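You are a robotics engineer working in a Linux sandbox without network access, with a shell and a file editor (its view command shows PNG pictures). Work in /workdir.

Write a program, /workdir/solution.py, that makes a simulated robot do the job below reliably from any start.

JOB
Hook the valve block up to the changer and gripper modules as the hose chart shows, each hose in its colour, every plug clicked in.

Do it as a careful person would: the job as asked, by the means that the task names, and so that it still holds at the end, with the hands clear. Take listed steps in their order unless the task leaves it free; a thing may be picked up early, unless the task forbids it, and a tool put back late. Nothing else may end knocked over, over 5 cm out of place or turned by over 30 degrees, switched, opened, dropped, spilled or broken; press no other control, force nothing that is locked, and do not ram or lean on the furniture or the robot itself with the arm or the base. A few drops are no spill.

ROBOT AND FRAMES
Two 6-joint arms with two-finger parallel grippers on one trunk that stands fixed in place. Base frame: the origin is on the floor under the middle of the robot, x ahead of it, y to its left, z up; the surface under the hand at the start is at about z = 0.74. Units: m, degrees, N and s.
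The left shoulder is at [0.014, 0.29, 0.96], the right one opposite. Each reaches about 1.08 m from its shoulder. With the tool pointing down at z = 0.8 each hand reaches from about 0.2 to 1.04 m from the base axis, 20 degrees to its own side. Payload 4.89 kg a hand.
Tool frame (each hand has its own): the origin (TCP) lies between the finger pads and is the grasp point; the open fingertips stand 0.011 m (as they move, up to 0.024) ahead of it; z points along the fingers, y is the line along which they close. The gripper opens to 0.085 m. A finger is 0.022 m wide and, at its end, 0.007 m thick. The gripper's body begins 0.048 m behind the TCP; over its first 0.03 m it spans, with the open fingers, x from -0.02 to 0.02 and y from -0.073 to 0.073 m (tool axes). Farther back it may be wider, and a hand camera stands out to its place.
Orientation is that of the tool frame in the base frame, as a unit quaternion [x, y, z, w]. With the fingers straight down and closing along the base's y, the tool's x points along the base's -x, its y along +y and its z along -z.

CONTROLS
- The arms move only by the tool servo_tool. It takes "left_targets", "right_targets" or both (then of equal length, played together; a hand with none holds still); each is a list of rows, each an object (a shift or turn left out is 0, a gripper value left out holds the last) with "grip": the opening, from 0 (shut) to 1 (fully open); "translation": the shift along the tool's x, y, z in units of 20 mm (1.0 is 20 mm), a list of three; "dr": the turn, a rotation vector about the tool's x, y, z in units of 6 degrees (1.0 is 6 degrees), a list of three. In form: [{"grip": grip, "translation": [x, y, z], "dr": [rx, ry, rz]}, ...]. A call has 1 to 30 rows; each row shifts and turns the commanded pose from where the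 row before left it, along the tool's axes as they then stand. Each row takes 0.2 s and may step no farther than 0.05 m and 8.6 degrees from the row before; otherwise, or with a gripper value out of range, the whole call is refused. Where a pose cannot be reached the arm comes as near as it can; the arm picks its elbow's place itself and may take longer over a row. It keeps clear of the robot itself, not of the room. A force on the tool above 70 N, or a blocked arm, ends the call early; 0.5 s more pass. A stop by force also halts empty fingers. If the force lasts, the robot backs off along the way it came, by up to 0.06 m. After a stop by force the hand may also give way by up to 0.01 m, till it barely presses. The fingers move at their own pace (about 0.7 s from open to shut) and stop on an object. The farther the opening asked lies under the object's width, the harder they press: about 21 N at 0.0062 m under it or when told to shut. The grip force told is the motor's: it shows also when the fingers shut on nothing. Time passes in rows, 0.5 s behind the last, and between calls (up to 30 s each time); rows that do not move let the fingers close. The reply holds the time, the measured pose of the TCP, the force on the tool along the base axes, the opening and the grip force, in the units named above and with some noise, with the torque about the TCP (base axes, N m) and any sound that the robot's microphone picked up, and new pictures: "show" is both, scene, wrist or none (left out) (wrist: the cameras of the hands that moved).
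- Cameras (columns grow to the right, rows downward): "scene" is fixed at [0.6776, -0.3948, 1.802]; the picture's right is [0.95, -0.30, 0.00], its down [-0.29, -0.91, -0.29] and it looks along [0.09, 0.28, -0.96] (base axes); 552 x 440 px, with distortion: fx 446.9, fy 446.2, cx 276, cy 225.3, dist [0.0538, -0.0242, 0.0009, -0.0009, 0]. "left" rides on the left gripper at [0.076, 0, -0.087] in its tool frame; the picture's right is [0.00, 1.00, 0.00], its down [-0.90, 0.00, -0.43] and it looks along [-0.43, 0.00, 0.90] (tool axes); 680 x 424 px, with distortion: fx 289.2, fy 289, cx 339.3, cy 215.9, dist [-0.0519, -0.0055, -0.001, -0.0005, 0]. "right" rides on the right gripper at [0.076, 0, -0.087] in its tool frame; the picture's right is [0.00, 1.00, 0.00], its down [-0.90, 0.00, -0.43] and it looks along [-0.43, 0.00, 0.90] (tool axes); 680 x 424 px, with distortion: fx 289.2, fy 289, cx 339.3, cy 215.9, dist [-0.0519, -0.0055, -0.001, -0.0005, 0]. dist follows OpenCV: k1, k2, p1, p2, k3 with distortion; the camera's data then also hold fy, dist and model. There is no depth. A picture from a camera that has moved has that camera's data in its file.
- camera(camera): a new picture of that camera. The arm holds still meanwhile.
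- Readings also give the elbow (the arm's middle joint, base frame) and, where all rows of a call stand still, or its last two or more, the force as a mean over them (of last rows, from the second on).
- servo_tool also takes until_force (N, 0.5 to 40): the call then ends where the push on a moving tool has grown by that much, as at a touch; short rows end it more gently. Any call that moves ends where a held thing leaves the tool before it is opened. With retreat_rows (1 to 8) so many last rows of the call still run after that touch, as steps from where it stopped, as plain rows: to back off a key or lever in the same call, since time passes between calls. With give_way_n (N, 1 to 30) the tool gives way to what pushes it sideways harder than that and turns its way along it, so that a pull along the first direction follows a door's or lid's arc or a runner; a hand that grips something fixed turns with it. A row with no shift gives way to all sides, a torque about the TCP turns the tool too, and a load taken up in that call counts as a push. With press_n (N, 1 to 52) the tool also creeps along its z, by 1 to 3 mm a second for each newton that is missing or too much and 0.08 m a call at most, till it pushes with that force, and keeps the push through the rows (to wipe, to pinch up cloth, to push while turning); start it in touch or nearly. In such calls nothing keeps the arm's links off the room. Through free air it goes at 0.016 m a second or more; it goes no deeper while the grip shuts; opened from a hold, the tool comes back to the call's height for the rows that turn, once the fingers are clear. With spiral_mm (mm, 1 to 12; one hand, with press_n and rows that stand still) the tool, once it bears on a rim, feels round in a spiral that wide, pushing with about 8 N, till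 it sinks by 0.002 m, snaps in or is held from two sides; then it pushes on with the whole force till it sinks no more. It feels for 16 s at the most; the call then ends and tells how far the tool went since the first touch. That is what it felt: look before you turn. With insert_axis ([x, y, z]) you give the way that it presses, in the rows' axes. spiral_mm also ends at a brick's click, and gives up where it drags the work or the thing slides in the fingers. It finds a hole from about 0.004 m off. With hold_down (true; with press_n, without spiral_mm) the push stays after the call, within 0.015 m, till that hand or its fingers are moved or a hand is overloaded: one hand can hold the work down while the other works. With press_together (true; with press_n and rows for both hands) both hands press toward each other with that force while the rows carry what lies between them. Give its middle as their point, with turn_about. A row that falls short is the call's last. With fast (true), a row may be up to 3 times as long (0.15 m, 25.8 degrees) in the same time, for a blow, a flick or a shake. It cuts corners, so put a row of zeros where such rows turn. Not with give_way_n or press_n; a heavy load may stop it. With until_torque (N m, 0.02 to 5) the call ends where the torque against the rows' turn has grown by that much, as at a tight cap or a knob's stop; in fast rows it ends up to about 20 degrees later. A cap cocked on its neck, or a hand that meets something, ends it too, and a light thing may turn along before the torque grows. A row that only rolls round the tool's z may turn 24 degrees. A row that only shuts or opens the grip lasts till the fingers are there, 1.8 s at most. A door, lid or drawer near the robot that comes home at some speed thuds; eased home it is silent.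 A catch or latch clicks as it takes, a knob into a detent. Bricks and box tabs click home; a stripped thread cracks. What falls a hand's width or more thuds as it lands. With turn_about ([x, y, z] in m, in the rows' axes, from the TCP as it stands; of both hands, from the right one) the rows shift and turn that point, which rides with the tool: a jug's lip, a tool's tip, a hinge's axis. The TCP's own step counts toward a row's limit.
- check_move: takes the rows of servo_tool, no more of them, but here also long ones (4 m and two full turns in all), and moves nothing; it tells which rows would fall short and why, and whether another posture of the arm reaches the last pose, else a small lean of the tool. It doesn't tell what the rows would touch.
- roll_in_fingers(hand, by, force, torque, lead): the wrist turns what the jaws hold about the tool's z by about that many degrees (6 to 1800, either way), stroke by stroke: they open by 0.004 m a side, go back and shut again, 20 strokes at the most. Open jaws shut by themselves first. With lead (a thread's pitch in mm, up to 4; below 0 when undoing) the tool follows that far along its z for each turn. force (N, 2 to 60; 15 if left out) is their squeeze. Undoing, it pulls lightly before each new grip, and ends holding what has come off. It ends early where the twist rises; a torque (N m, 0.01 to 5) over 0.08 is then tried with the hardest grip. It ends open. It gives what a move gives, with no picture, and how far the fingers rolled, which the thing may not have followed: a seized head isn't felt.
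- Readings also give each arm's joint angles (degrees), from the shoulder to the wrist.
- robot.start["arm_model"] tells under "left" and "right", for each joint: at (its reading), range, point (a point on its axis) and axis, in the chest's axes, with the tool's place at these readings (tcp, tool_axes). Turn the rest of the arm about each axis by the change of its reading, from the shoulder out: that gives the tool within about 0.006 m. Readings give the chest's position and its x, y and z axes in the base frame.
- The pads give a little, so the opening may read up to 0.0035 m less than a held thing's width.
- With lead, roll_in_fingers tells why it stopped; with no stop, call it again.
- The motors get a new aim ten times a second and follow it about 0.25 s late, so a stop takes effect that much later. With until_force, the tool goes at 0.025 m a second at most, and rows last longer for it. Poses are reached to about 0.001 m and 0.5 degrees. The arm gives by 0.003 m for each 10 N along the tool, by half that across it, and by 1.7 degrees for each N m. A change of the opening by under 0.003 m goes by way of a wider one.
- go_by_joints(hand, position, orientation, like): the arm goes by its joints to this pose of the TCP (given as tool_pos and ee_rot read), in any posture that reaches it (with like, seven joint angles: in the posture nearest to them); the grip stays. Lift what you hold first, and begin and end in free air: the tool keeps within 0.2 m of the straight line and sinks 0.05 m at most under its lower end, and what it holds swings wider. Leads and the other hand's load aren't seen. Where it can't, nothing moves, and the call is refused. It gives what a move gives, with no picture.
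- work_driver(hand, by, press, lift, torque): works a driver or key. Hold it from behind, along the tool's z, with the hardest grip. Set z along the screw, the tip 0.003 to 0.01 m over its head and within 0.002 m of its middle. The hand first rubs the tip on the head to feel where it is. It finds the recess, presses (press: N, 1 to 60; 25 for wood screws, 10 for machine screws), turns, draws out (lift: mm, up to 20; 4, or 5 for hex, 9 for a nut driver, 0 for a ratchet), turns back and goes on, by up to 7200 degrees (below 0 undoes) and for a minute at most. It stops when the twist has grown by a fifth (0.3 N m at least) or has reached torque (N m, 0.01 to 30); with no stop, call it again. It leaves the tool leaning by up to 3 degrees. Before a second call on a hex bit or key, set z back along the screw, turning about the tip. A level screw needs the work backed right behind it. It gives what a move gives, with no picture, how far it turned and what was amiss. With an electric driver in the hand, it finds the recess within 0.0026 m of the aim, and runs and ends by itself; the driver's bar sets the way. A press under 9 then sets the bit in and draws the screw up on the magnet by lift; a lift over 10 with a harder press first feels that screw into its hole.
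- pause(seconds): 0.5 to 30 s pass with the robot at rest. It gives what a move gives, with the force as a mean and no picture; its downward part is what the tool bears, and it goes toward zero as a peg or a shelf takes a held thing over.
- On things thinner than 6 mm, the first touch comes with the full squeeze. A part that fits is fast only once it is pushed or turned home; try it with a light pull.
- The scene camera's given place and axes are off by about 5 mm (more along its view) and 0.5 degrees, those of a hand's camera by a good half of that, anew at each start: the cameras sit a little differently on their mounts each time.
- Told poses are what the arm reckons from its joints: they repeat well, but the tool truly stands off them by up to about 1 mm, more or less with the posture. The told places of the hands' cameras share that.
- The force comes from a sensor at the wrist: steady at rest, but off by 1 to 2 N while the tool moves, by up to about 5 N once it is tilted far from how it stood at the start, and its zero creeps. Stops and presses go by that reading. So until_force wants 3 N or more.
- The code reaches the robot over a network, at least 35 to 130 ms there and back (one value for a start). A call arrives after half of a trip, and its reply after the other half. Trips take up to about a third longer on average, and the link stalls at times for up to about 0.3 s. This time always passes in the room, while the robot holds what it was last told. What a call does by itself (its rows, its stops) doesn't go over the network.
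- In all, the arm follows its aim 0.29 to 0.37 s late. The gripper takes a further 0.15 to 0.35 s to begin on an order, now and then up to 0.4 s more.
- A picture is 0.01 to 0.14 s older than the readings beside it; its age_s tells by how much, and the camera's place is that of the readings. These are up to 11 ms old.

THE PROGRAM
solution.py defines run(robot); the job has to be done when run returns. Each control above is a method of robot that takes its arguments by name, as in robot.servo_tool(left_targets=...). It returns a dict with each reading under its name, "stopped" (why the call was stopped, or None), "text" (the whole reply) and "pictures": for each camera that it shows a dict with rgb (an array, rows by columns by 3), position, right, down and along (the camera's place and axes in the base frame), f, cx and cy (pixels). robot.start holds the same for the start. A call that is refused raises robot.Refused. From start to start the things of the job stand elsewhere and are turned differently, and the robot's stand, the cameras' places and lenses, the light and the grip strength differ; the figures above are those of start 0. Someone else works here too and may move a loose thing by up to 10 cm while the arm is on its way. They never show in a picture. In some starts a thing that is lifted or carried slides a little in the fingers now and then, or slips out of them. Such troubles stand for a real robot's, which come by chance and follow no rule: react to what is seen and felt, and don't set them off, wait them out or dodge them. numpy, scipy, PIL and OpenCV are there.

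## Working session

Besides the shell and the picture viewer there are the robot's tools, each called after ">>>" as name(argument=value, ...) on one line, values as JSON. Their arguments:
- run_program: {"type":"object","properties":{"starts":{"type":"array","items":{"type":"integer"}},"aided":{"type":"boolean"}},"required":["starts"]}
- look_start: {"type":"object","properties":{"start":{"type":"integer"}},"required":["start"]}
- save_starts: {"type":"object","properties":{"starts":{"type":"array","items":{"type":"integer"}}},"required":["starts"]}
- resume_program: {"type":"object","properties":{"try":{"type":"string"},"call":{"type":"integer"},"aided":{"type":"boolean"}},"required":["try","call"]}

Start 0 reads:
clock: 0.0
left_tool_pos: [0.5506, 0.1049, 1.0956]
left_ee_rot: [0.0, 1.0, 0.0, 0.0]
left_force: [0.0, 0.0, 0.0]
left_ft_torque: [0.0, 0.0, 0.0]
left_opening: 0.0851
left_finger_force: 0.1
left_joint angles: [19.4, 10.5, 0.0, 85.4, 95.9, 90.0, 19.5]
left_elbow: [0.1309, 0.3879, 1.3782]
right_tool_pos: [0.6469, -0.3589, 1.069]
right_ee_rot: [-0.001, 1.0, -0.002, 0.001]
right_force: [0.0, 0.0, 0.0]
right_ft_torque: [0.0, 0.0, 0.0]
right_opening: 0.0851
right_finger_force: 0.0
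right_joint angles: [-7.1, 11.9, 0.0, 87.6, 99.6, 90.2, -7.2]
right_elbow: [0.1479, -0.4242, 1.376]
chest position: [-0.0, 0.0001, 0.9601]
chest axes: [[1.0, 0.0004, 0.0], [-0.0004, 1.0, 0.0], [0.0, 0.0, 1.0]]
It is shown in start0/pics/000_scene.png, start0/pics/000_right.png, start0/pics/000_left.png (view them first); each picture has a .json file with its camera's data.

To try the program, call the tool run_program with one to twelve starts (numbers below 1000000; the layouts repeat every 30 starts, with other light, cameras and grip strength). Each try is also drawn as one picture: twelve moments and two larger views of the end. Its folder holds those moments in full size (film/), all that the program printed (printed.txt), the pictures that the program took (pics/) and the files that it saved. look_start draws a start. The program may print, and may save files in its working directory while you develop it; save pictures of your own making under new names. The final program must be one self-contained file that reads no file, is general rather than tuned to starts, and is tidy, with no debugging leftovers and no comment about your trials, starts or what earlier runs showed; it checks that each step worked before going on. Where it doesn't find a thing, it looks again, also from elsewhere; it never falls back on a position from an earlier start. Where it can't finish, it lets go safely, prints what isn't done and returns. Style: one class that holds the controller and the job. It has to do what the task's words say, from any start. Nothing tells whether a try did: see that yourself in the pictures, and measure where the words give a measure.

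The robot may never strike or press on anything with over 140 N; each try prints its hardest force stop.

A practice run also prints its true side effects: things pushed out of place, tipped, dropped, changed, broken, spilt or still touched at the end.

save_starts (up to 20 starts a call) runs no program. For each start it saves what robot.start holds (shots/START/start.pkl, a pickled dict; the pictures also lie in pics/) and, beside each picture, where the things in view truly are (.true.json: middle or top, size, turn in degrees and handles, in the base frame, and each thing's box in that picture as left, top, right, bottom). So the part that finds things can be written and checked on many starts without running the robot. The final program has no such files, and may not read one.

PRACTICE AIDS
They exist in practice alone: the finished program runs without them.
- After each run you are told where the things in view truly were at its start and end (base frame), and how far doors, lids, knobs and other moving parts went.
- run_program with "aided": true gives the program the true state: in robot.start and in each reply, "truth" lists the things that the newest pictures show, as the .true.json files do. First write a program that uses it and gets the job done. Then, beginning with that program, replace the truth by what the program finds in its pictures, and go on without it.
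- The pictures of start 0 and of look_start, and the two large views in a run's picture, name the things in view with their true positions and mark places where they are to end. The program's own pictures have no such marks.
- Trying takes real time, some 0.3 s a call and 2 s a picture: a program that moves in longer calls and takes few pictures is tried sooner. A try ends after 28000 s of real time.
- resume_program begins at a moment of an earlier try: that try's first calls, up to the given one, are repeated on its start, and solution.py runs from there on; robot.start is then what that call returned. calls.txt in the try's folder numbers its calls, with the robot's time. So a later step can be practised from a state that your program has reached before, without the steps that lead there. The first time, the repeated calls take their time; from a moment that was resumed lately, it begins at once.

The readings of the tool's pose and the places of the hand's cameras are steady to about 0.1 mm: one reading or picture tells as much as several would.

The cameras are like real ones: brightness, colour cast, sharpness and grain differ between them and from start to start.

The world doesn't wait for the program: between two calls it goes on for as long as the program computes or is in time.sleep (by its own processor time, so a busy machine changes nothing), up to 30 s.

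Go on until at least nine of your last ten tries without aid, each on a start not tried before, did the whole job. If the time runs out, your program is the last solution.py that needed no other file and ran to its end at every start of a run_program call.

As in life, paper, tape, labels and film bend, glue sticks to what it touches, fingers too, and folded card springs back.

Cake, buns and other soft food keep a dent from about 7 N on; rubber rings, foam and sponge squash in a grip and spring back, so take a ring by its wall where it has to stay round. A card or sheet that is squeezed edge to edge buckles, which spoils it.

```bash
cd /workdir; ls -laR . | head -50; cat start0/pics/*.json; nproc; free -g; python3 -V
```

```text
.:
total 16
drwxr-xr-x  4 agent agent 4096 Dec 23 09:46 .
drwxr-xr-x 22 root  root  4096 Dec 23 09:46 ..
drwxr-xr-x  2 agent agent 4096 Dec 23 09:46 pics
drwxr-xr-x  3 agent agent 4096 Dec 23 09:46 start0

./pics:
total 8
drwxr-xr-x 2 agent agent 4096 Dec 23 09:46 .
drwxr-xr-x 4 agent agent 4096 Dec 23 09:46 ..

./start0:
total 12
drwxr-xr-x 3 agent agent 4096 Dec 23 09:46 .
drwxr-xr-x 4 agent agent 4096 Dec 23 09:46 ..
drwxr-xr-x 2 agent agent 4096 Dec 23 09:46 pics

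./start0/pics:
total 1160
drwxr-xr-x 2 agent agent   4096 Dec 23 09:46 .
drwxr-xr-x 3 agent agent   4096 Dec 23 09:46 ..
-rw-r--r-- 1 agent agent    276 Jan  1  1970 000_left.json
-rw-r--r-- 1 agent agent 376648 Jan  1  1970 000_left.png
-rw-r--r-- 1 agent agent    277 Jan  1  1970 000_right.json
-rw-r--r-- 1 agent agent 449365 Jan  1  1970 000_right.png
-rw-r--r-- 1 agent agent    276 Jan  1  1970 000_scene.json
-rw-r--r-- 1 agent agent 338211 Jan  1  1970 000_scene.png
{"position": [0.4747, 0.1048, 1.1823], "right": [-0.0011, 1.0, -0.0017], "down": [0.9024, 0.0017, 0.4307], "along": [0.4307, -0.001, -0.9024], "f": 289.2, "cx": 339.3, "cy": 215.9, "fy": 289.0, "dist": [-0.0519, -0.0055, -0.001, -0.0005, 0], "model": "radial", "age_s": 0.043}{"position": [0.571, -0.3583, 1.1558], "right": [-0.0028, 1.0, -0.0046], "down": [0.9023, 0.0045, 0.4309], "along": [0.4309, -0.0029, -0.9023], "f": 289.2, "cx": 339.3, "cy": 215.9, "fy": 289.0, "dist": [-0.0519, -0.0055, -0.001, -0.0005, 0], "model": "radial", "age_s": 0.044}{"position": [0.6776, -0.3948, 1.802], "right": [0.9541, -0.2995, 0.0], "down": [-0.2868, -0.9136, -0.2882], "along": [0.0863, 0.275, -0.9576], "f": 446.9, "cx": 276.0, "cy": 225.3, "fy": 446.2, "dist": [0.0538, -0.0242, 0.0009, -0.0009, 0], "model": "radial", "age_s": 0.078}2
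               total        used        free      shared  buff/cache   available
Mem:               3           0           3           0           0           3
Swap:              0           0           0
Python 3.13.15
```

View /workdir/start0/pics/000_scene.png

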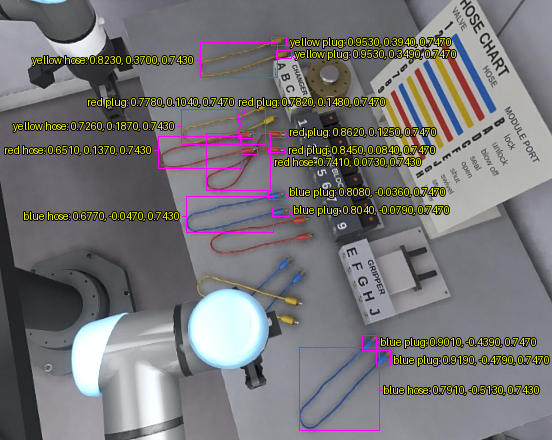

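View /workdir/start0/pics/000_right.png

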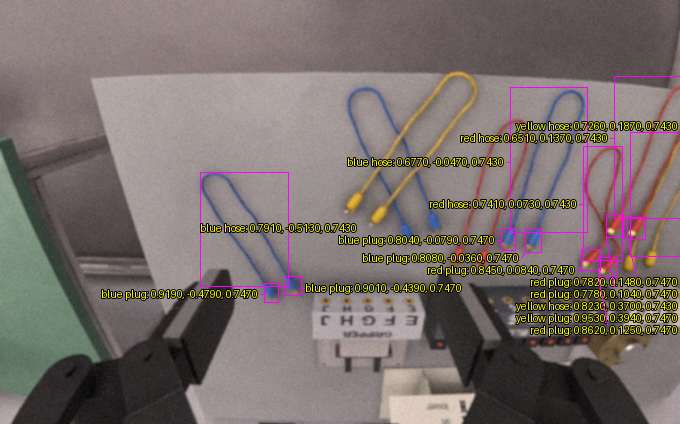

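View /workdir/start0/pics/000_left.png

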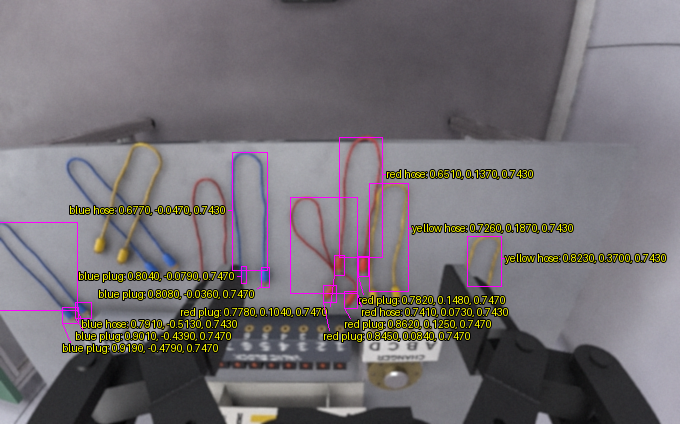

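>>> save_starts(starts=[0,1,2,3,4,5,6,7,8,9,10,11,12,13,14,15,16,17,18,19])

```text
shots/0: start.pkl, pics/000_scene.true.json, pics/000_right.true.json, pics/000_left.true.json
shots/1: start.pkl, pics/000_scene.true.json, pics/000_right.true.json, pics/000_left.true.json
shots/2: start.pkl, pics/000_scene.true.json, pics/000_right.true.json, pics/000_left.true.json
shots/3: start.pkl, pics/000_scene.true.json, pics/000_right.true.json, pics/000_left.true.json
shots/4: start.pkl, pics/000_scene.true.json, pics/000_right.true.json, pics/000_left.true.json
shots/5: start.pkl, pics/000_scene.true.json, pics/000_right.true.json, pics/000_left.true.json
shots/6: start.pkl, pics/000_scene.true.json, pics/000_right.true.json, pics/000_left.true.json
shots/7: start.pkl, pics/000_scene.true.json, pics/000_right.true.json, pics/000_left.true.json
shots/8: start.pkl, pics/000_scene.true.json, pics/000_right.true.json, pics/000_left.true.json
shots/9: start.pkl, pics/000_scene.true.json, pics/000_right.true.json, pics/000_left.true.json
shots/10: start.pkl, pics/000_scene.true.json, pics/000_right.true.json, pics/000_left.true.json
shots/11: start.pkl, pics/000_scene.true.json, pics/000_right.true.json, pics/000_left.true.json
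shots/12: start.pkl, pics/000_scene.true.json, pics/000_right.true.json, pics/000_left.true.json
shots/13: start.pkl, pics/000_scene.true.json, pics/000_right.true.json, pics/000_left.true.json
shots/14: start.pkl, pics/000_scene.true.json, pics/000_right.true.json, pics/000_left.true.json
shots/15: start.pkl, pics/000_scene.true.json, pics/000_right.true.json, pics/000_left.true.json
shots/16: start.pkl, pics/000_scene.true.json, pics/000_right.true.json, pics/000_left.true.json
shots/17: start.pkl, pics/000_scene.true.json, pics/000_right.true.json, pics/000_left.true.json
shots/18: start.pkl, pics/000_scene.true.json, pics/000_right.true.json, pics/000_left.true.json
shots/19: start.pkl, pics/000_scene.true.json, pics/000_right.true.json, pics/000_left.true.json
```

```bash
cd /workdir; ls -R shots/0; python3 -c "
import pickle
s=pickle.load(open('shots/0/start.pkl','rb'))
for k,v in s.items():
    if k=='pictures':
        for c,p in v.items():
            print(c,{a:(b if a!='rgb' else b.shape) for a,b in p.items()})
    else: print(k,v)
"; cat shots/0/pics/000_scene.true.json; pip list 2>/dev/null
```

```text
shots/0:
pics
start.pkl

shots/0/pics:
000_left.json
000_left.png
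000_left.true.json
000_right.json
000_right.png
000_right.true.json
000_scene.json
000_scene.png
000_scene.true.json
stopped None
text clock: 0.0
left_tool_pos: [0.5506, 0.1049, 1.0956]
left_ee_rot: [0.0, 1.0, 0.0, 0.0]
left_force: [0.0, 0.0, 0.0]
left_ft_torque: [0.0, 0.0, 0.0]
left_opening: 0.0851
left_finger_force: 0.1
left_joint angles: [19.4, 10.5, 0.0, 85.4, 95.9, 90.0, 19.5]
left_elbow: [0.1309, 0.3879, 1.3782]
right_tool_pos: [0.6469, -0.3589, 1.069]
right_ee_rot: [-0.001, 1.0, -0.002, 0.001]
right_force: [0.0, 0.0, 0.0]
right_ft_torque: [0.0, 0.0, 0.0]
right_opening: 0.0851
right_finger_force: 0.0
right_joint angles: [-7.1, 11.9, 0.0, 87.6, 99.6, 90.2, -7.2]
right_elbow: [0.1479, -0.4242, 1.376]
chest position: [-0.0, 0.0001, 0.9601]
chest axes: [[1.0, 0.0004, 0.0], [-0.0004, 1.0, 0.0], [0.0, 0.0, 1.0]]
clock 0.0
left_tool_pos [0.5506, 0.1049, 1.0956]
left_ee_rot [0.0, 1.0, 0.0, 0.0]
left_force [0.0, 0.0, 0.0]
left_ft_torque [0.0, 0.0, 0.0]
left_opening 0.0851
left_finger_force 0.1
left_joint angles [19.4, 10.5, 0.0, 85.4, 95.9, 90.0, 19.5]
left_elbow [0.1309, 0.3879, 1.3782]
right_tool_pos [0.6469, -0.3589, 1.069]
right_ee_rot [-0.001, 1.0, -0.002, 0.001]
right_force [0.0, 0.0, 0.0]
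right_ft_torque [0.0, 0.0, 0.0]
right_opening 0.0851
right_finger_force 0.0
right_joint angles [-7.1, 11.9, 0.0, 87.6, 99.6, 90.2, -7.2]
right_elbow [0.1479, -0.4242, 1.376]
chest position [-0.0, 0.0001, 0.9601]
chest axes [[1.0, 0.0004, 0.0], [-0.0004, 1.0, 0.0], [0.0, 0.0, 1.0]]
scene {'position': array([ 0.6776, -0.3948,  1.802 ]), 'right': array([ 0.9541, -0.2995,  0.    ]), 'down': array([-0.2868, -0.9136, -0.2882]), 'along': array([ 0.0863,  0.275 , -0.9576]), 'f': 446.9, 'cx': 276.0, 'cy': 225.3, 'fy': 446.2, 'dist': array([ 0.0538, -0.0242,  0.0009, -0.0009,  0.    ]), 'model': 'radial', 'age_s': 0.078, 'rgb': (440, 552, 3)}
right {'position': array([ 0.571 , -0.3583,  1.1558]), 'right': array([-0.0028,  1.    , -0.0046]), 'down': array([0.9023, 0.0045, 0.4309]), 'along': array([ 0.4309, -0.0029, -0.9023]), 'f': 289.2, 'cx': 339.3, 'cy': 215.9, 'fy': 289.0, 'dist': array([-0.0519, -0.0055, -0.001 , -0.0005,  0.    ]), 'model': 'radial', 'age_s': 0.044, 'rgb': (424, 680, 3)}
left {'position': array([0.4747, 0.1048, 1.1823]), 'right': array([-0.0011,  1.    , -0.0017]), 'down': array([0.9024, 0.0017, 0.4307]), 'along': array([ 0.4307, -0.001 , -0.9024]), 'f': 289.2, 'cx': 339.3, 'cy': 215.9, 'fy': 289.0, 'dist': array([-0.0519, -0.0055, -0.001 , -0.0005,  0.    ]), 'model': 'radial', 'age_s': 0.043, 'rgb': (424, 680, 3)}
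arm_model {'left': {'at': [19.45, 10.51, 0.0, 85.37, 95.93, 89.99, 19.45], 'range': [[-170.0, 170.0], [-95.0, 112.0], [0.0, 0.0], [2.0, 164.0], [-66.0, 273.0], [-170.0, 170.0], [-175.0, 175.0]], 'point': [[0.06, 0.42, 0.0], [0.0141, 0.2899, 0.0], [0.0141, 0.2899, 0.0], [0.1308, 0.3876, 0.4179], [0.4985, 0.2577, 0.3777], [0.4562, 0.138, 0.3777], [0.5506, 0.1046, 0.2778]], 'axis': [[0.0, 0.0, -1.0], [0.333, 0.9429, 0.0], [0.0, 0.0, 0.0], [0.333, 0.9429, 0.0], [-0.333, -0.9429, 0.0], [0.9429, -0.333, 0.0009], [-0.0008, 0.0005, 1.0]], 'slides': [False, False, False, False, False, False, False], 'tcp': [0.5507, 0.1046, 0.1357], 'tool_axes': [[-1.0, 0.0, -0.0008], [0.0, 1.0, -0.0005], [0.0008, -0.0005, -1.0]]}, 'right': {'at': [-7.14, 11.89, 0.0, 87.63, 99.61, 90.18, -7.25], 'range': [[-170.0, 170.0], [-95.0, 112.0], [0.0, 0.0], [2.0, 164.0], [-66.0, 273.0], [-170.0, 170.0], [-175.0, 175.0]], 'point': [[0.06, -0.42, 0.0], [0.0772, -0.2831, 0.0], [0.0772, -0.2831, 0.0], [0.1478, -0.4239, 0.4159], [0.5314, -0.472, 0.351], [0.5472, -0.346, 0.351], [0.6465, -0.3588, 0.2512]], 'axis': [[0.0, 0.0, 1.0], [0.1243, 0.9922, 0.0], [0.0, 0.0, 0.0], [0.1243, 0.9922, 0.0], [-0.1243, -0.9922, 0.0], [-0.9922, 0.1243, -0.0015], [0.001, -0.0034, -1.0]], 'slides': [False, False, False, False, False, False, False], 'tcp': [0.6466, -0.3592, 0.1091], 'tool_axes': [[-1.0, -0.0018, -0.001], [-0.0018, 1.0, -0.0034], [0.001, -0.0034, -1.0]]}}
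{"time_s": 0.0, "things": [{"name": "blue hose", "centre": [0.677, -0.047, 0.743], "corners": [[0.58, -0.056, 0.742], [0.785, -0.078, 0.747], [0.788, -0.034, 0.747], [0.583, -0.024, 0.742]], "top_z": 0.747, "box": [186, 196, 273, 232]}, {"name": "blue plug", "centre": [0.808, -0.036, 0.747], "size": [0.016, 0.014, 0.042], "yaw": -94.0, "tilt": 90, "foot_top_z": [0.74, 0.754], "box": [268, 191, 285, 199]}, {"name": "blue plug", "centre": [0.804, -0.079, 0.747], "size": [0.016, 0.014, 0.042], "yaw": -94.0, "tilt": 90, "foot_top_z": [0.74, 0.754], "box": [272, 207, 289, 216]}, {"name": "red hose", "centre": [0.651, 0.137, 0.743], "corners": [[0.558, 0.131, 0.742], [0.759, 0.106, 0.747], [0.763, 0.149, 0.747], [0.56, 0.159, 0.742]], "top_z": 0.747, "box": [158, 136, 241, 168]}, {"name": "red plug", "centre": [0.782, 0.148, 0.747], "size": [0.016, 0.014, 0.042], "yaw": -95.0, "tilt": 90, "foot_top_z": [0.74, 0.754], "box": [238, 131, 253, 138]}, {"name": "red plug", "centre": [0.778, 0.104, 0.747], "size": [0.016, 0.014, 0.042], "yaw": -95.0, "tilt": 90, "foot_top_z": [0.74, 0.754], "box": [241, 147, 257, 154]}, {"name": "yellow hose", "centre": [0.823, 0.37, 0.743], "corners": [[0.73, 0.389, 0.742], [0.73, 0.353, 0.742], [0.934, 0.349, 0.747], [0.933, 0.393, 0.747]], "top_z": 0.747, "box": [200, 42, 277, 77]}, {"name": "yellow plug", "centre": [0.953, 0.394, 0.747], "size": [0.016, 0.014, 0.042], "yaw": -89.0, "tilt": 90, "foot_top_z": [0.74, 0.754], "box": [271, 37, 286, 45]}, {"name": "yellow plug", "centre": [0.953, 0.349, 0.747], "size": [0.016, 0.014, 0.042], "yaw": -89.0, "tilt": 90, "foot_top_z": [0.74, 0.754], "box": [276, 50, 291, 58]}, {"name": "blue hose", "centre": [0.791, -0.513, 0.743], "corners": [[0.698, -0.538, 0.742], [0.712, -0.567, 0.742], [0.901, -0.487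, 0.747], [0.883, -0.447, 0.747]], "top_z": 0.747, "box": [299, 347, 379, 430]}, {"name": "blue plug", "centre": [0.901, -0.439, 0.747], "size": [0.016, 0.014, 0.042], "yaw": -66.0, "tilt": 90, "foot_top_z": [0.74, 0.754], "box": [362, 335, 376, 350]}, {"name": "blue plug", "centre": [0.919, -0.479, 0.747], "size": [0.016, 0.014, 0.042], "yaw": -66.0, "tilt": 90, "foot_top_z": [0.74, 0.754], "box": [376, 350, 390, 365]}, {"name": "red hose", "centre": [0.741, 0.073, 0.743], "corners": [[0.651, 0.058, 0.742], [0.67, 0.027, 0.742], [0.843, 0.132, 0.747], [0.839, 0.134, 0.747]], "top_z": 0.747, "box": [206, 133, 270, 190]}, {"name": "red plug", "centre": [0.862, 0.125, 0.747], "size": [0.016, 0.014, 0.042], "yaw": -112.0, "tilt": 90, "foot_top_z": [0.74, 0.754], "box": [269, 131, 285, 137]}, {"name": "red plug", "centre": [0.845, 0.084, 0.747], "size": [0.016, 0.014, 0.042], "yaw": -112.0, "tilt": 90, "foot_top_z": [0.74, 0.754], "box": [268, 147, 284, 152]}, {"name": "yellow hose", "centre": [0.726, 0.187, 0.743], "corners": [[0.633, 0.211, 0.742], [0.635, 0.172, 0.742], [0.84, 0.168, 0.747], [0.83, 0.211, 0.747]], "top_z": 0.747, "box": [181, 109, 265, 144]}]}
```

```bash
cd /workdir; mkdir -p tmp; python3 -c "
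import cv2, numpy as np
for g in range(0,20,6):
    ims=[cv2.imread(f'shots/{i}/pics/000_scene.png') for i in range(g,min(g+6,20))]
    while len(ims)<6: ims.append(np.zeros_like(ims[0]))
    print([i.shape for i in ims])
    ims=[cv2.resize(i,(552,440)) for i in ims]
    cv2.imwrite(f'tmp/sc{g}.png',np.vstack([np.hstack(ims[:3]),np.hstack(ims[3:])]))
im=cv2.imread('shots/0/pics/000_scene.png')
cv2.imwrite('tmp/a.png',cv2.resize(im,None,fx=3,fy=3,interpolation=cv2.INTER_CUBIC))
"; python3 -c "
import json,glob,collections
c=collections.Counter()
for f in glob.glob('/workdir/shots/*/pics/*.true.json'):
    d=json.load(open(f))
    for t in d['things']: c[t['name']]+=1
print(c)
"; python3 -c "import cv2,scipy,numpy,PIL; print(cv2.__version__,scipy.__version__,numpy.__version__,PIL.__version__)"; fc-list | head; find / -name "*.ttf" 2>/dev/null | head
```

```text
[(440, 552, 3), (440, 552, 3), (440, 552, 3), (440, 552, 3), (440, 552, 3), (440, 552, 3)]
[(440, 552, 3), (440, 552, 3), (440, 552, 3), (440, 552, 3), (440, 552, 3), (440, 552, 3)]
[(440, 552, 3), (440, 552, 3), (440, 552, 3), (440, 552, 3), (440, 552, 3), (440, 552, 3)]
[(440, 552, 3), (440, 552, 3), (440, 552, 3), (440, 552, 3), (440, 552, 3), (440, 552, 3)]
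Counter({'blue plug': 240, 'red plug': 240, 'blue hose': 120, 'red hose': 120, 'yellow hose': 120, 'yellow plug': 120})
4.12.0 1.16.1 2.3.5 12.3.0
```

View /workdir/tmp/a.png

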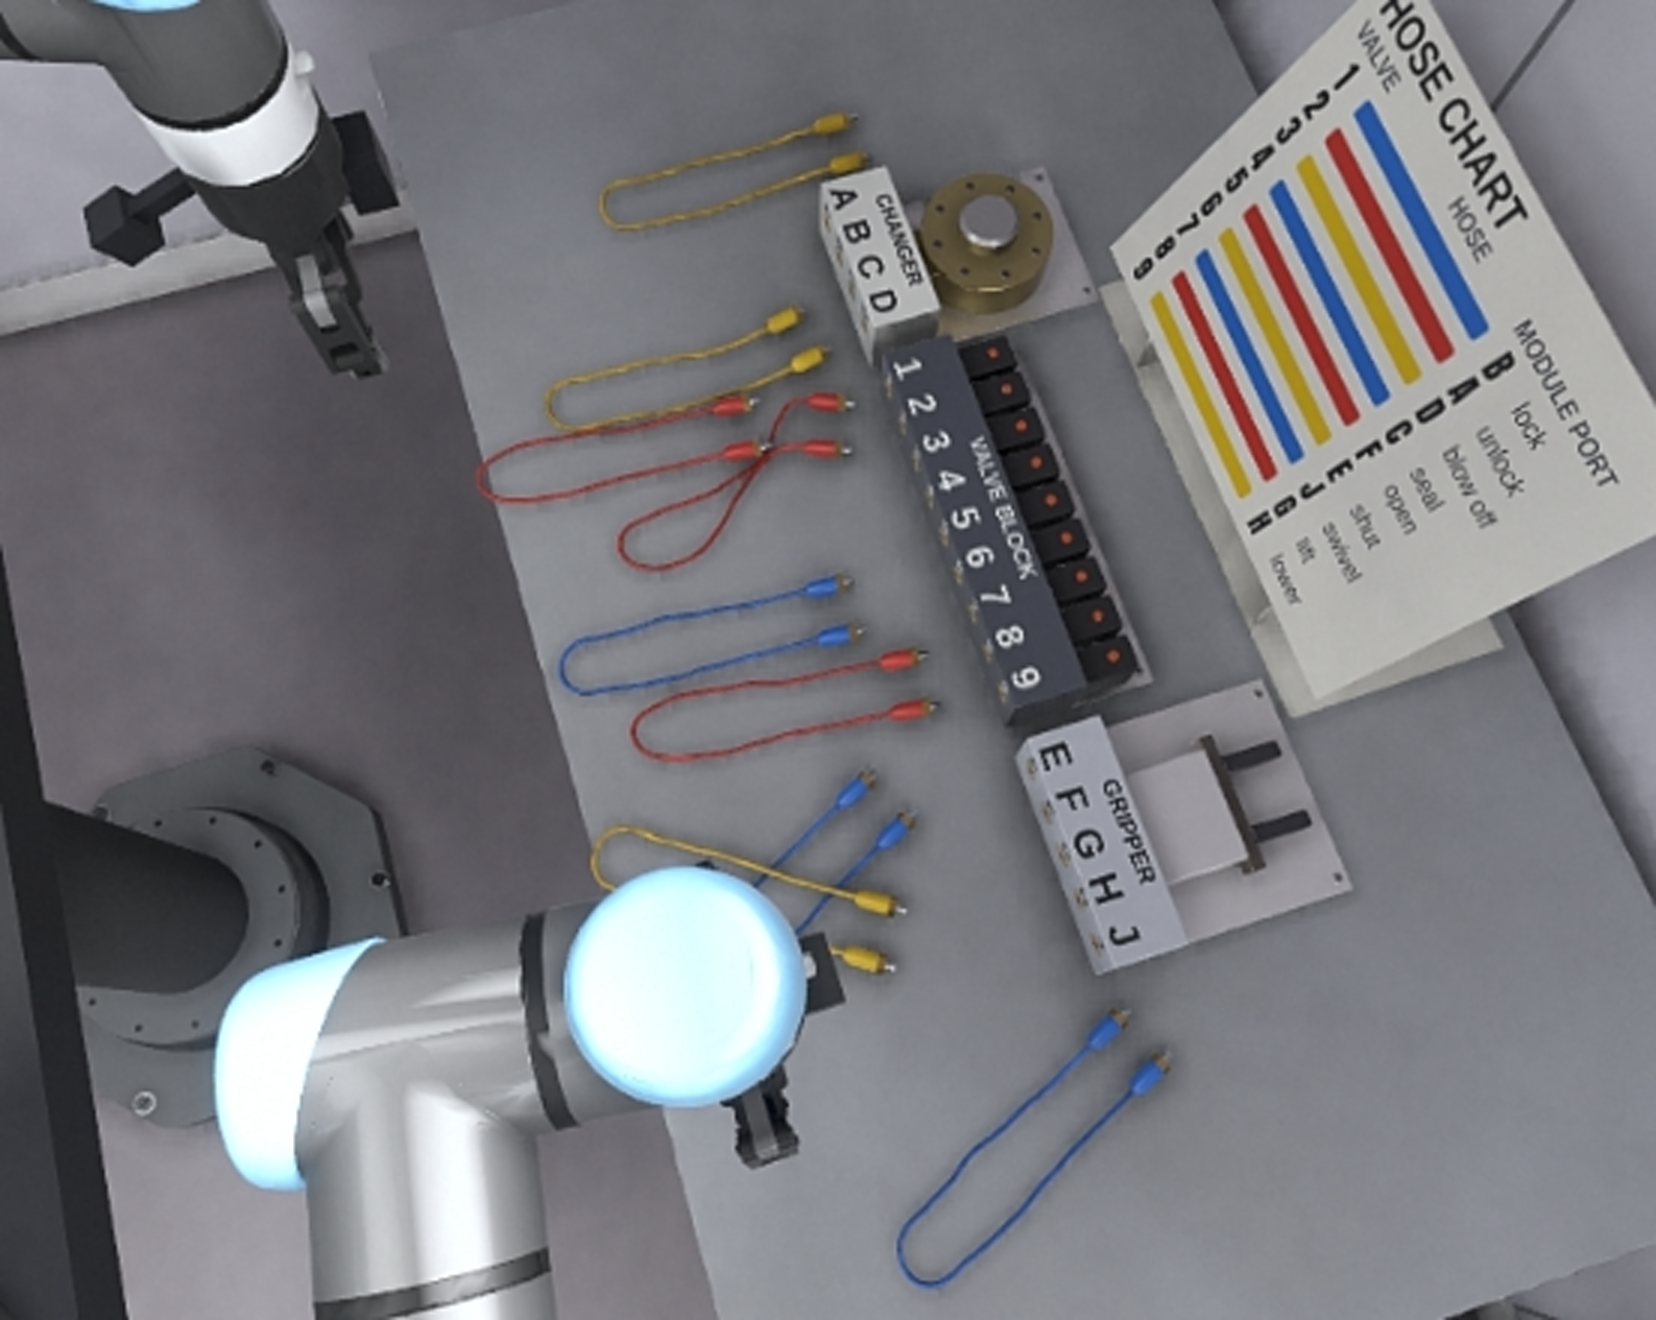

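View /workdir/tmp/sc0.png

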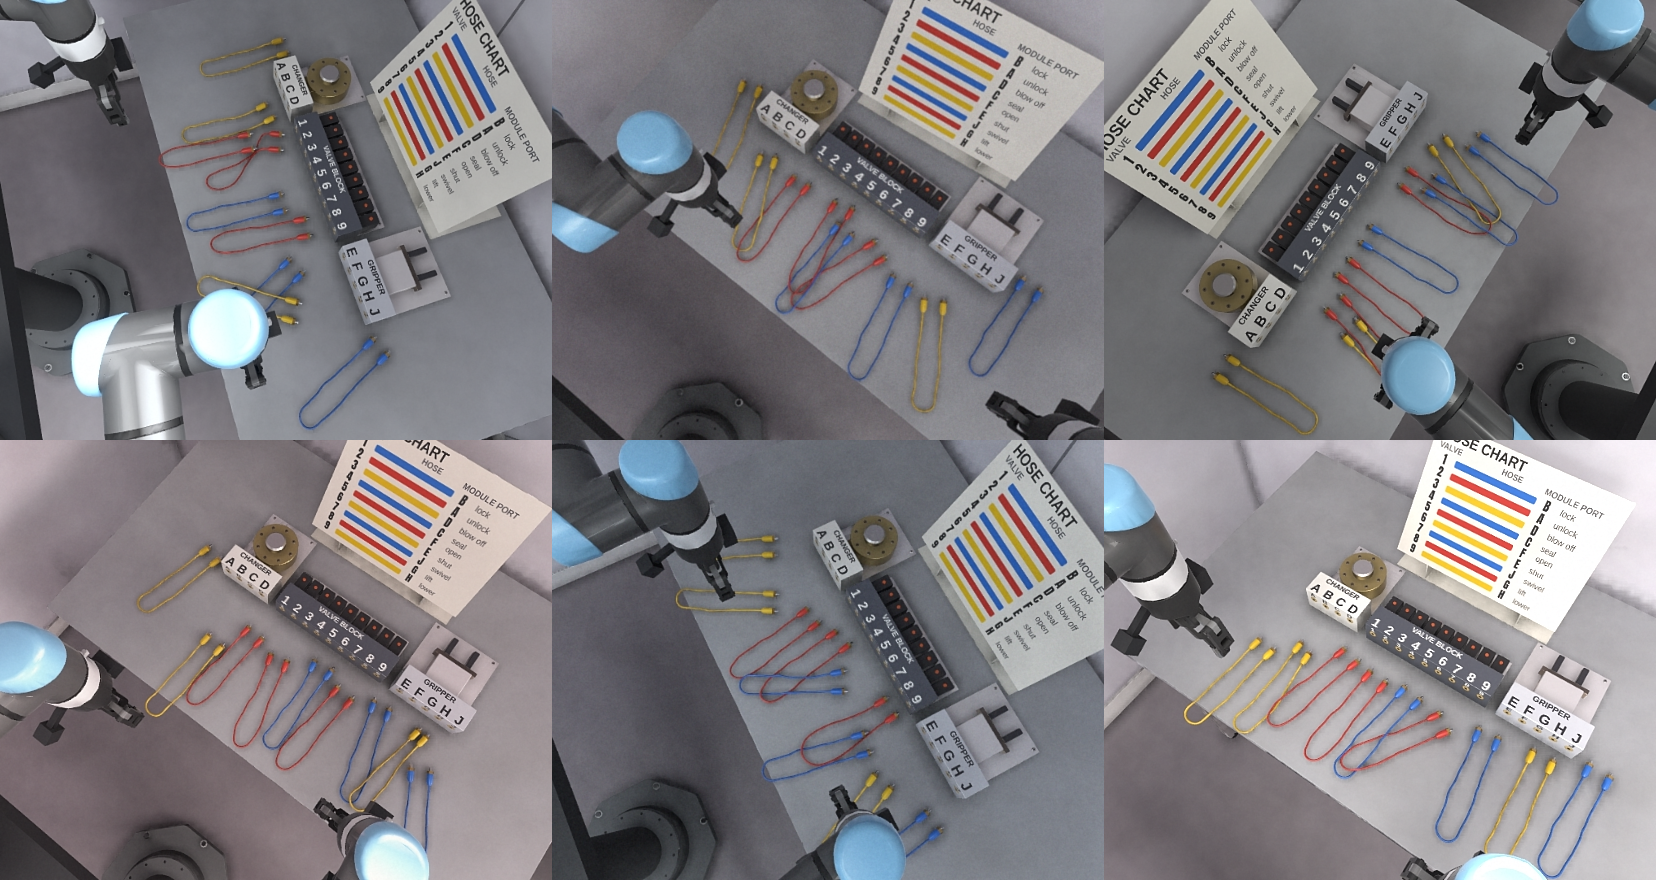

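>>> save_starts(starts=[20,21,22,23,24,25,26,27,28,29])

```text
shots/20: start.pkl, pics/000_scene.true.json, pics/000_right.true.json, pics/000_left.true.json
shots/21: start.pkl, pics/000_scene.true.json, pics/000_right.true.json, pics/000_left.true.json
shots/22: start.pkl, pics/000_scene.true.json, pics/000_right.true.json, pics/000_left.true.json
shots/23: start.pkl, pics/000_scene.true.json, pics/000_right.true.json, pics/000_left.true.json
shots/24: start.pkl, pics/000_scene.true.json, pics/000_right.true.json, pics/000_left.true.json
shots/25: start.pkl, pics/000_scene.true.json, pics/000_right.true.json, pics/000_left.true.json
shots/26: start.pkl, pics/000_scene.true.json, pics/000_right.true.json, pics/000_left.true.json
shots/27: start.pkl, pics/000_scene.true.json, pics/000_right.true.json, pics/000_left.true.json
shots/28: start.pkl, pics/000_scene.true.json, pics/000_right.true.json, pics/000_left.true.json
shots/29: start.pkl, pics/000_scene.true.json, pics/000_right.true.json, pics/000_left.true.json
```

View /workdir/tmp/sc6.png

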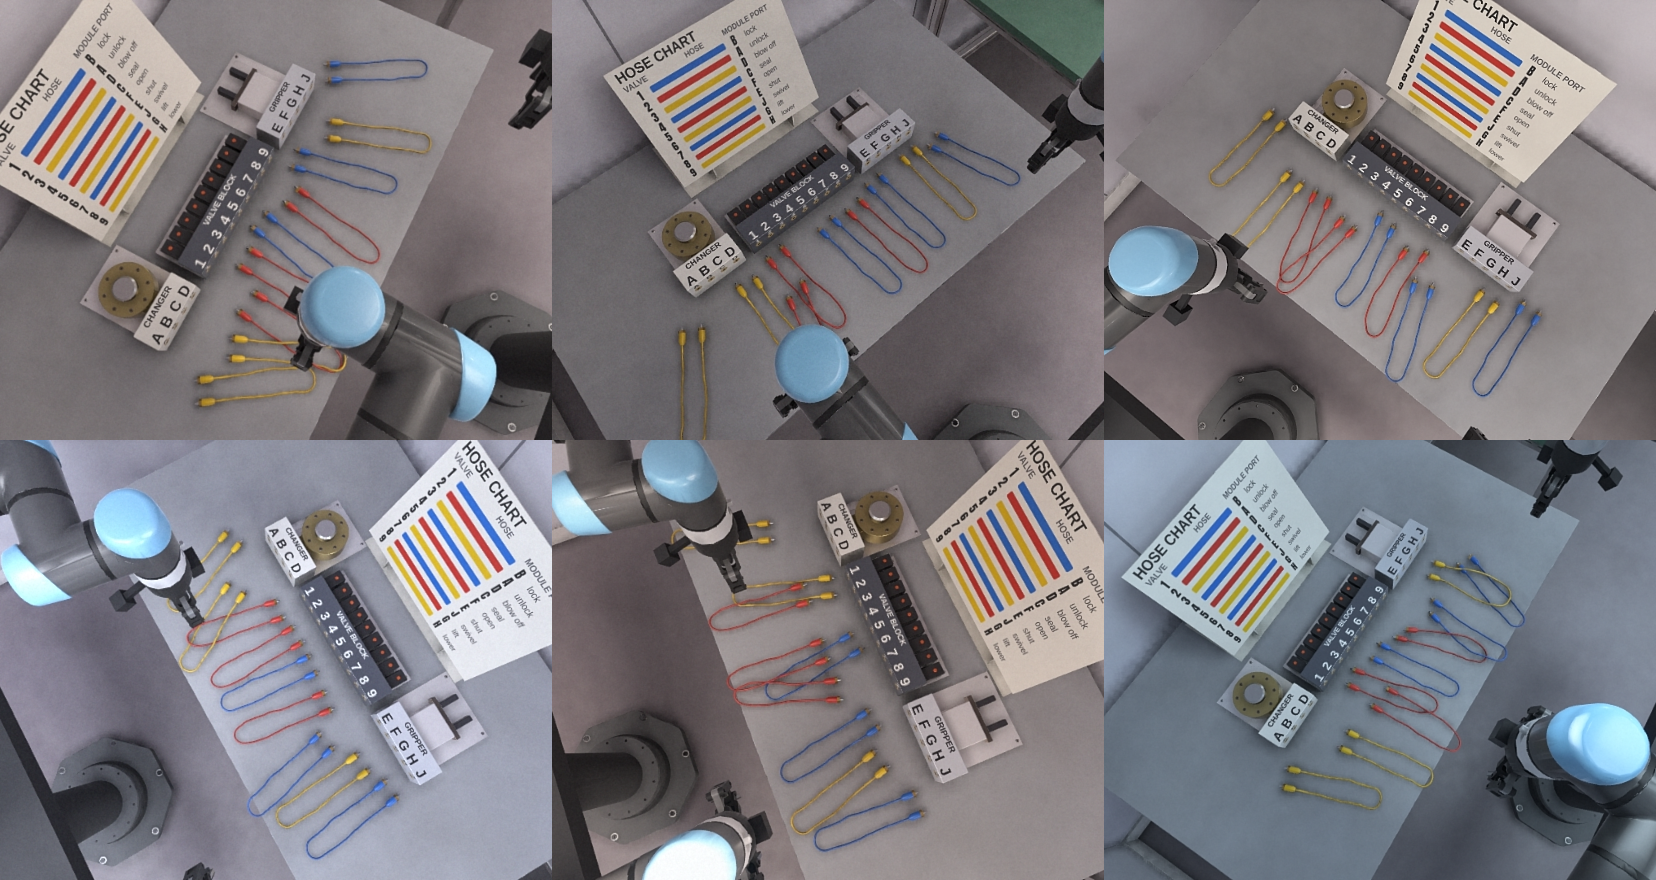

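View /workdir/tmp/sc12.png

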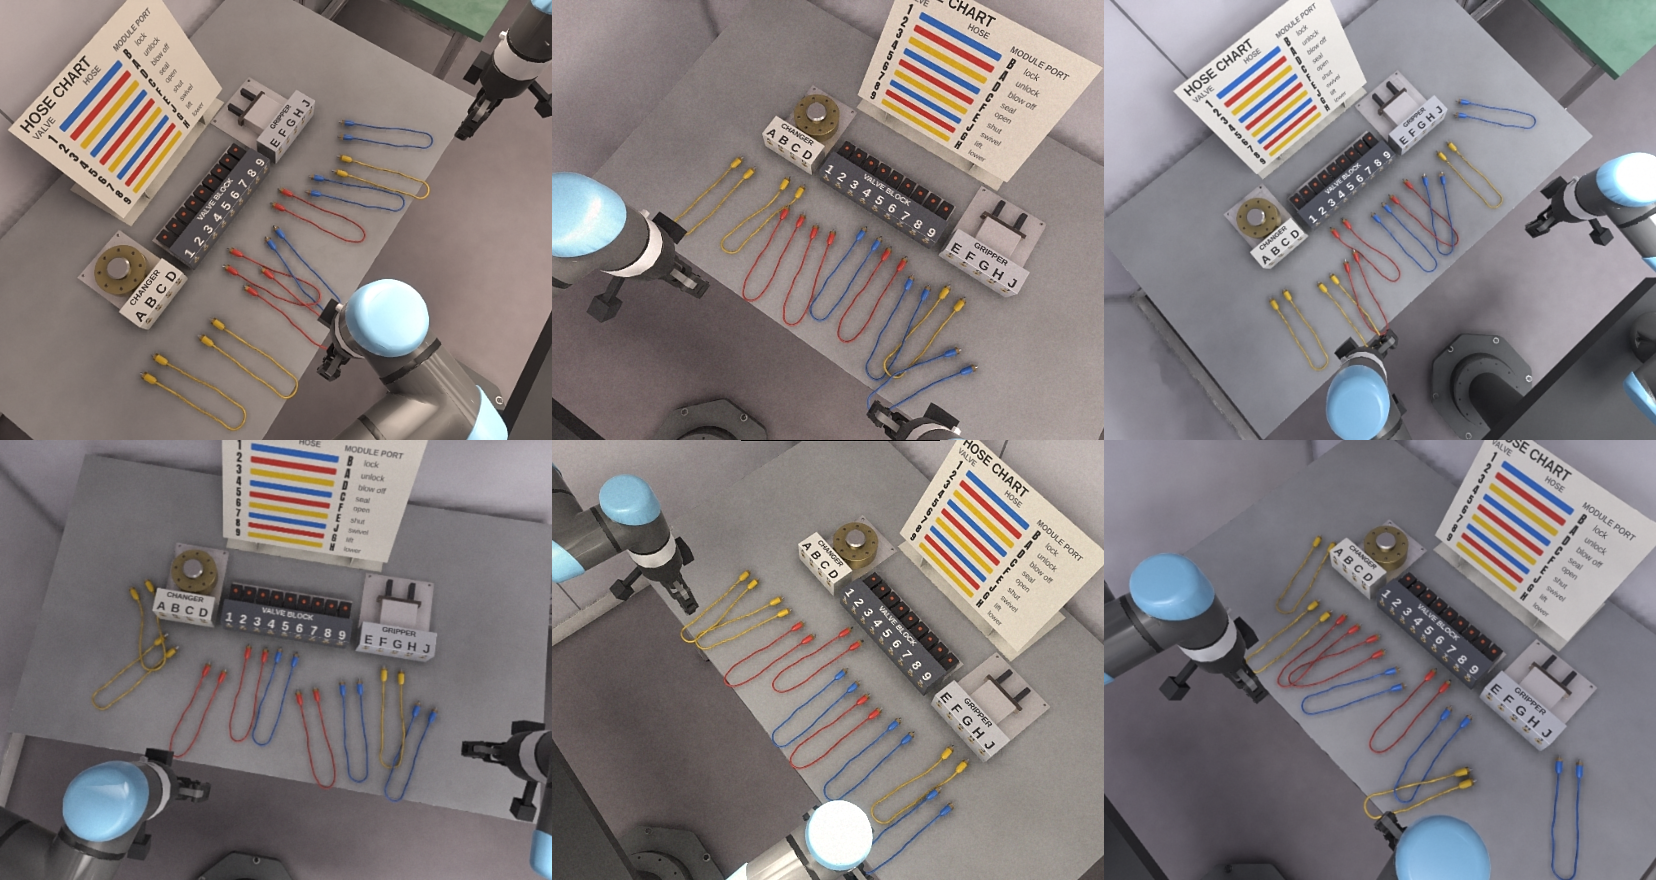

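```bash
cd /workdir; cat > geo.py <<'EOF'
import numpy as np, cv2, json, pickle
def load_pic(path):
    d=json.load(open(path[:-4]+'.json'))
    d={k:(np.array(v) if isinstance(v,list) else v) for k,v in d.items()}
    d['rgb']=cv2.imread(path)[:,:,::-1].copy()
    return d
def KR(p):
    K=np.array([[p['f'],0,p['cx']],[0,p.get('fy',p['f']),p['cy']],[0,0,1]])
    R=np.array([p['right'],p['down'],p['along']],float)
    u,s,vt=np.linalg.svd(R); R=u@vt
    return K,R,np.array(p['position'],float),np.array(p['dist'],float)
def project(p,P):
    K,R,t,d=KR(p)
    P=np.asarray(P,float); c=(P-t)@R.T
    x=c[...,0]/c[...,2]; y=c[...,1]/c[...,2]; r2=x*x+y*y
    k=1+d[0]*r2+d[1]*r2*r2+d[4]*r2**3
    xd=x*k+2*d[2]*x*y+d[3]*(r2+2*x*x); yd=y*k+d[2]*(r2+2*y*y)+2*d[3]*x*y
    return np.stack([K[0,0]*xd+K[0,2],K[1,1]*yd+K[1,2]],-1)
def rays(p,uv):
    K,R,t,d=KR(p)
    n=cv2.undistortPointsIter(np.asarray(uv,float).reshape(-1,1,2),K,d,None,None,(3,30,1e-9)).reshape(-1,2)
    r=np.c_[n,np.ones(len(n))]@R
    return t,r/np.linalg.norm(r,axis=1,keepdims=True)
def onz(p,uv,z):
    t,r=rays(p,uv)
    return t+r*((z-t[2])/r[:,2])[:,None]
def ortho(p,o,a,b,w,h,res):
    i,j=np.meshgrid(np.arange(w)*res,np.arange(h)*res)
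    P=np.asarray(o)+i[...,None]*np.asarray(a)+j[...,None]*np.asarray(b)
    uv=project(p,P).astype(np.float32)
    return cv2.remap(p['rgb'],uv[...,0],uv[...,1],cv2.INTER_CUBIC)
def tri(obs):
    A=np.zeros((3,3)); b=np.zeros(3)
    for p,uv in obs:
        t,r=rays(p,[uv]); r=r[0]; M=np.eye(3)-np.outer(r,r); A+=M; b+=M@t
    return np.linalg.solve(A,b)
def save(name,rgb): cv2.imwrite(name,np.ascontiguousarray(rgb[:,:,::-1]))
EOF
python3 -c "
from geo import *
ims=[]
for i in range(30):
    p=load_pic(f'shots/{i}/pics/000_scene.png')
    im=ortho(p,[1.2,0.65,0.745],[0,-1,0],[-1,0,0],520,280,0.0025)
    cv2.putText(im,str(i),(5,20),0,0.7,(255,255,255),2)
    ims.append(im)
save('tmp/o1.png',np.vstack([np.hstack(ims[i:i+3]) for i in range(0,15,3)]))
save('tmp/o2.png',np.vstack([np.hstack(ims[i:i+3]) for i in range(15,30,3)]))
p=load_pic(f'shots/0/pics/000_scene.png')
print(onz(p,np.array([[888,385],[1003,693],[828,215],[860,320],[1032,768],[1098,943]])/3,0.765))
import pickle
for i in range(30):
    s=pickle.load(open(f'shots/{i}/start.pkl','rb'))
    print(i,s['left_tool_pos'],s['right_tool_pos'],s['chest position'],s['left']['f'],s['left']['rgb'].shape,s['scene']['position'])
"
```

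```text
[[ 0.89908073  0.13787056  0.765     ]
 [ 0.90103673 -0.15286312  0.765     ]
 [ 0.9005666   0.31510732  0.765     ]
 [ 0.8954319   0.20543365  0.765     ]
 [ 0.90212507 -0.21791835  0.765     ]
 [ 0.90318124 -0.36066056  0.765     ]]Traceback (most recent call last):
  File "<string>", line 16, in <module>
    print(i,s['left_tool_pos'],s['right_tool_pos'],s['chest position'],s['left']['f'],s['left']['rgb'].shape,s['scene']['position'])
                                                                       ~^^^^^^^^
KeyError: 'left'
```

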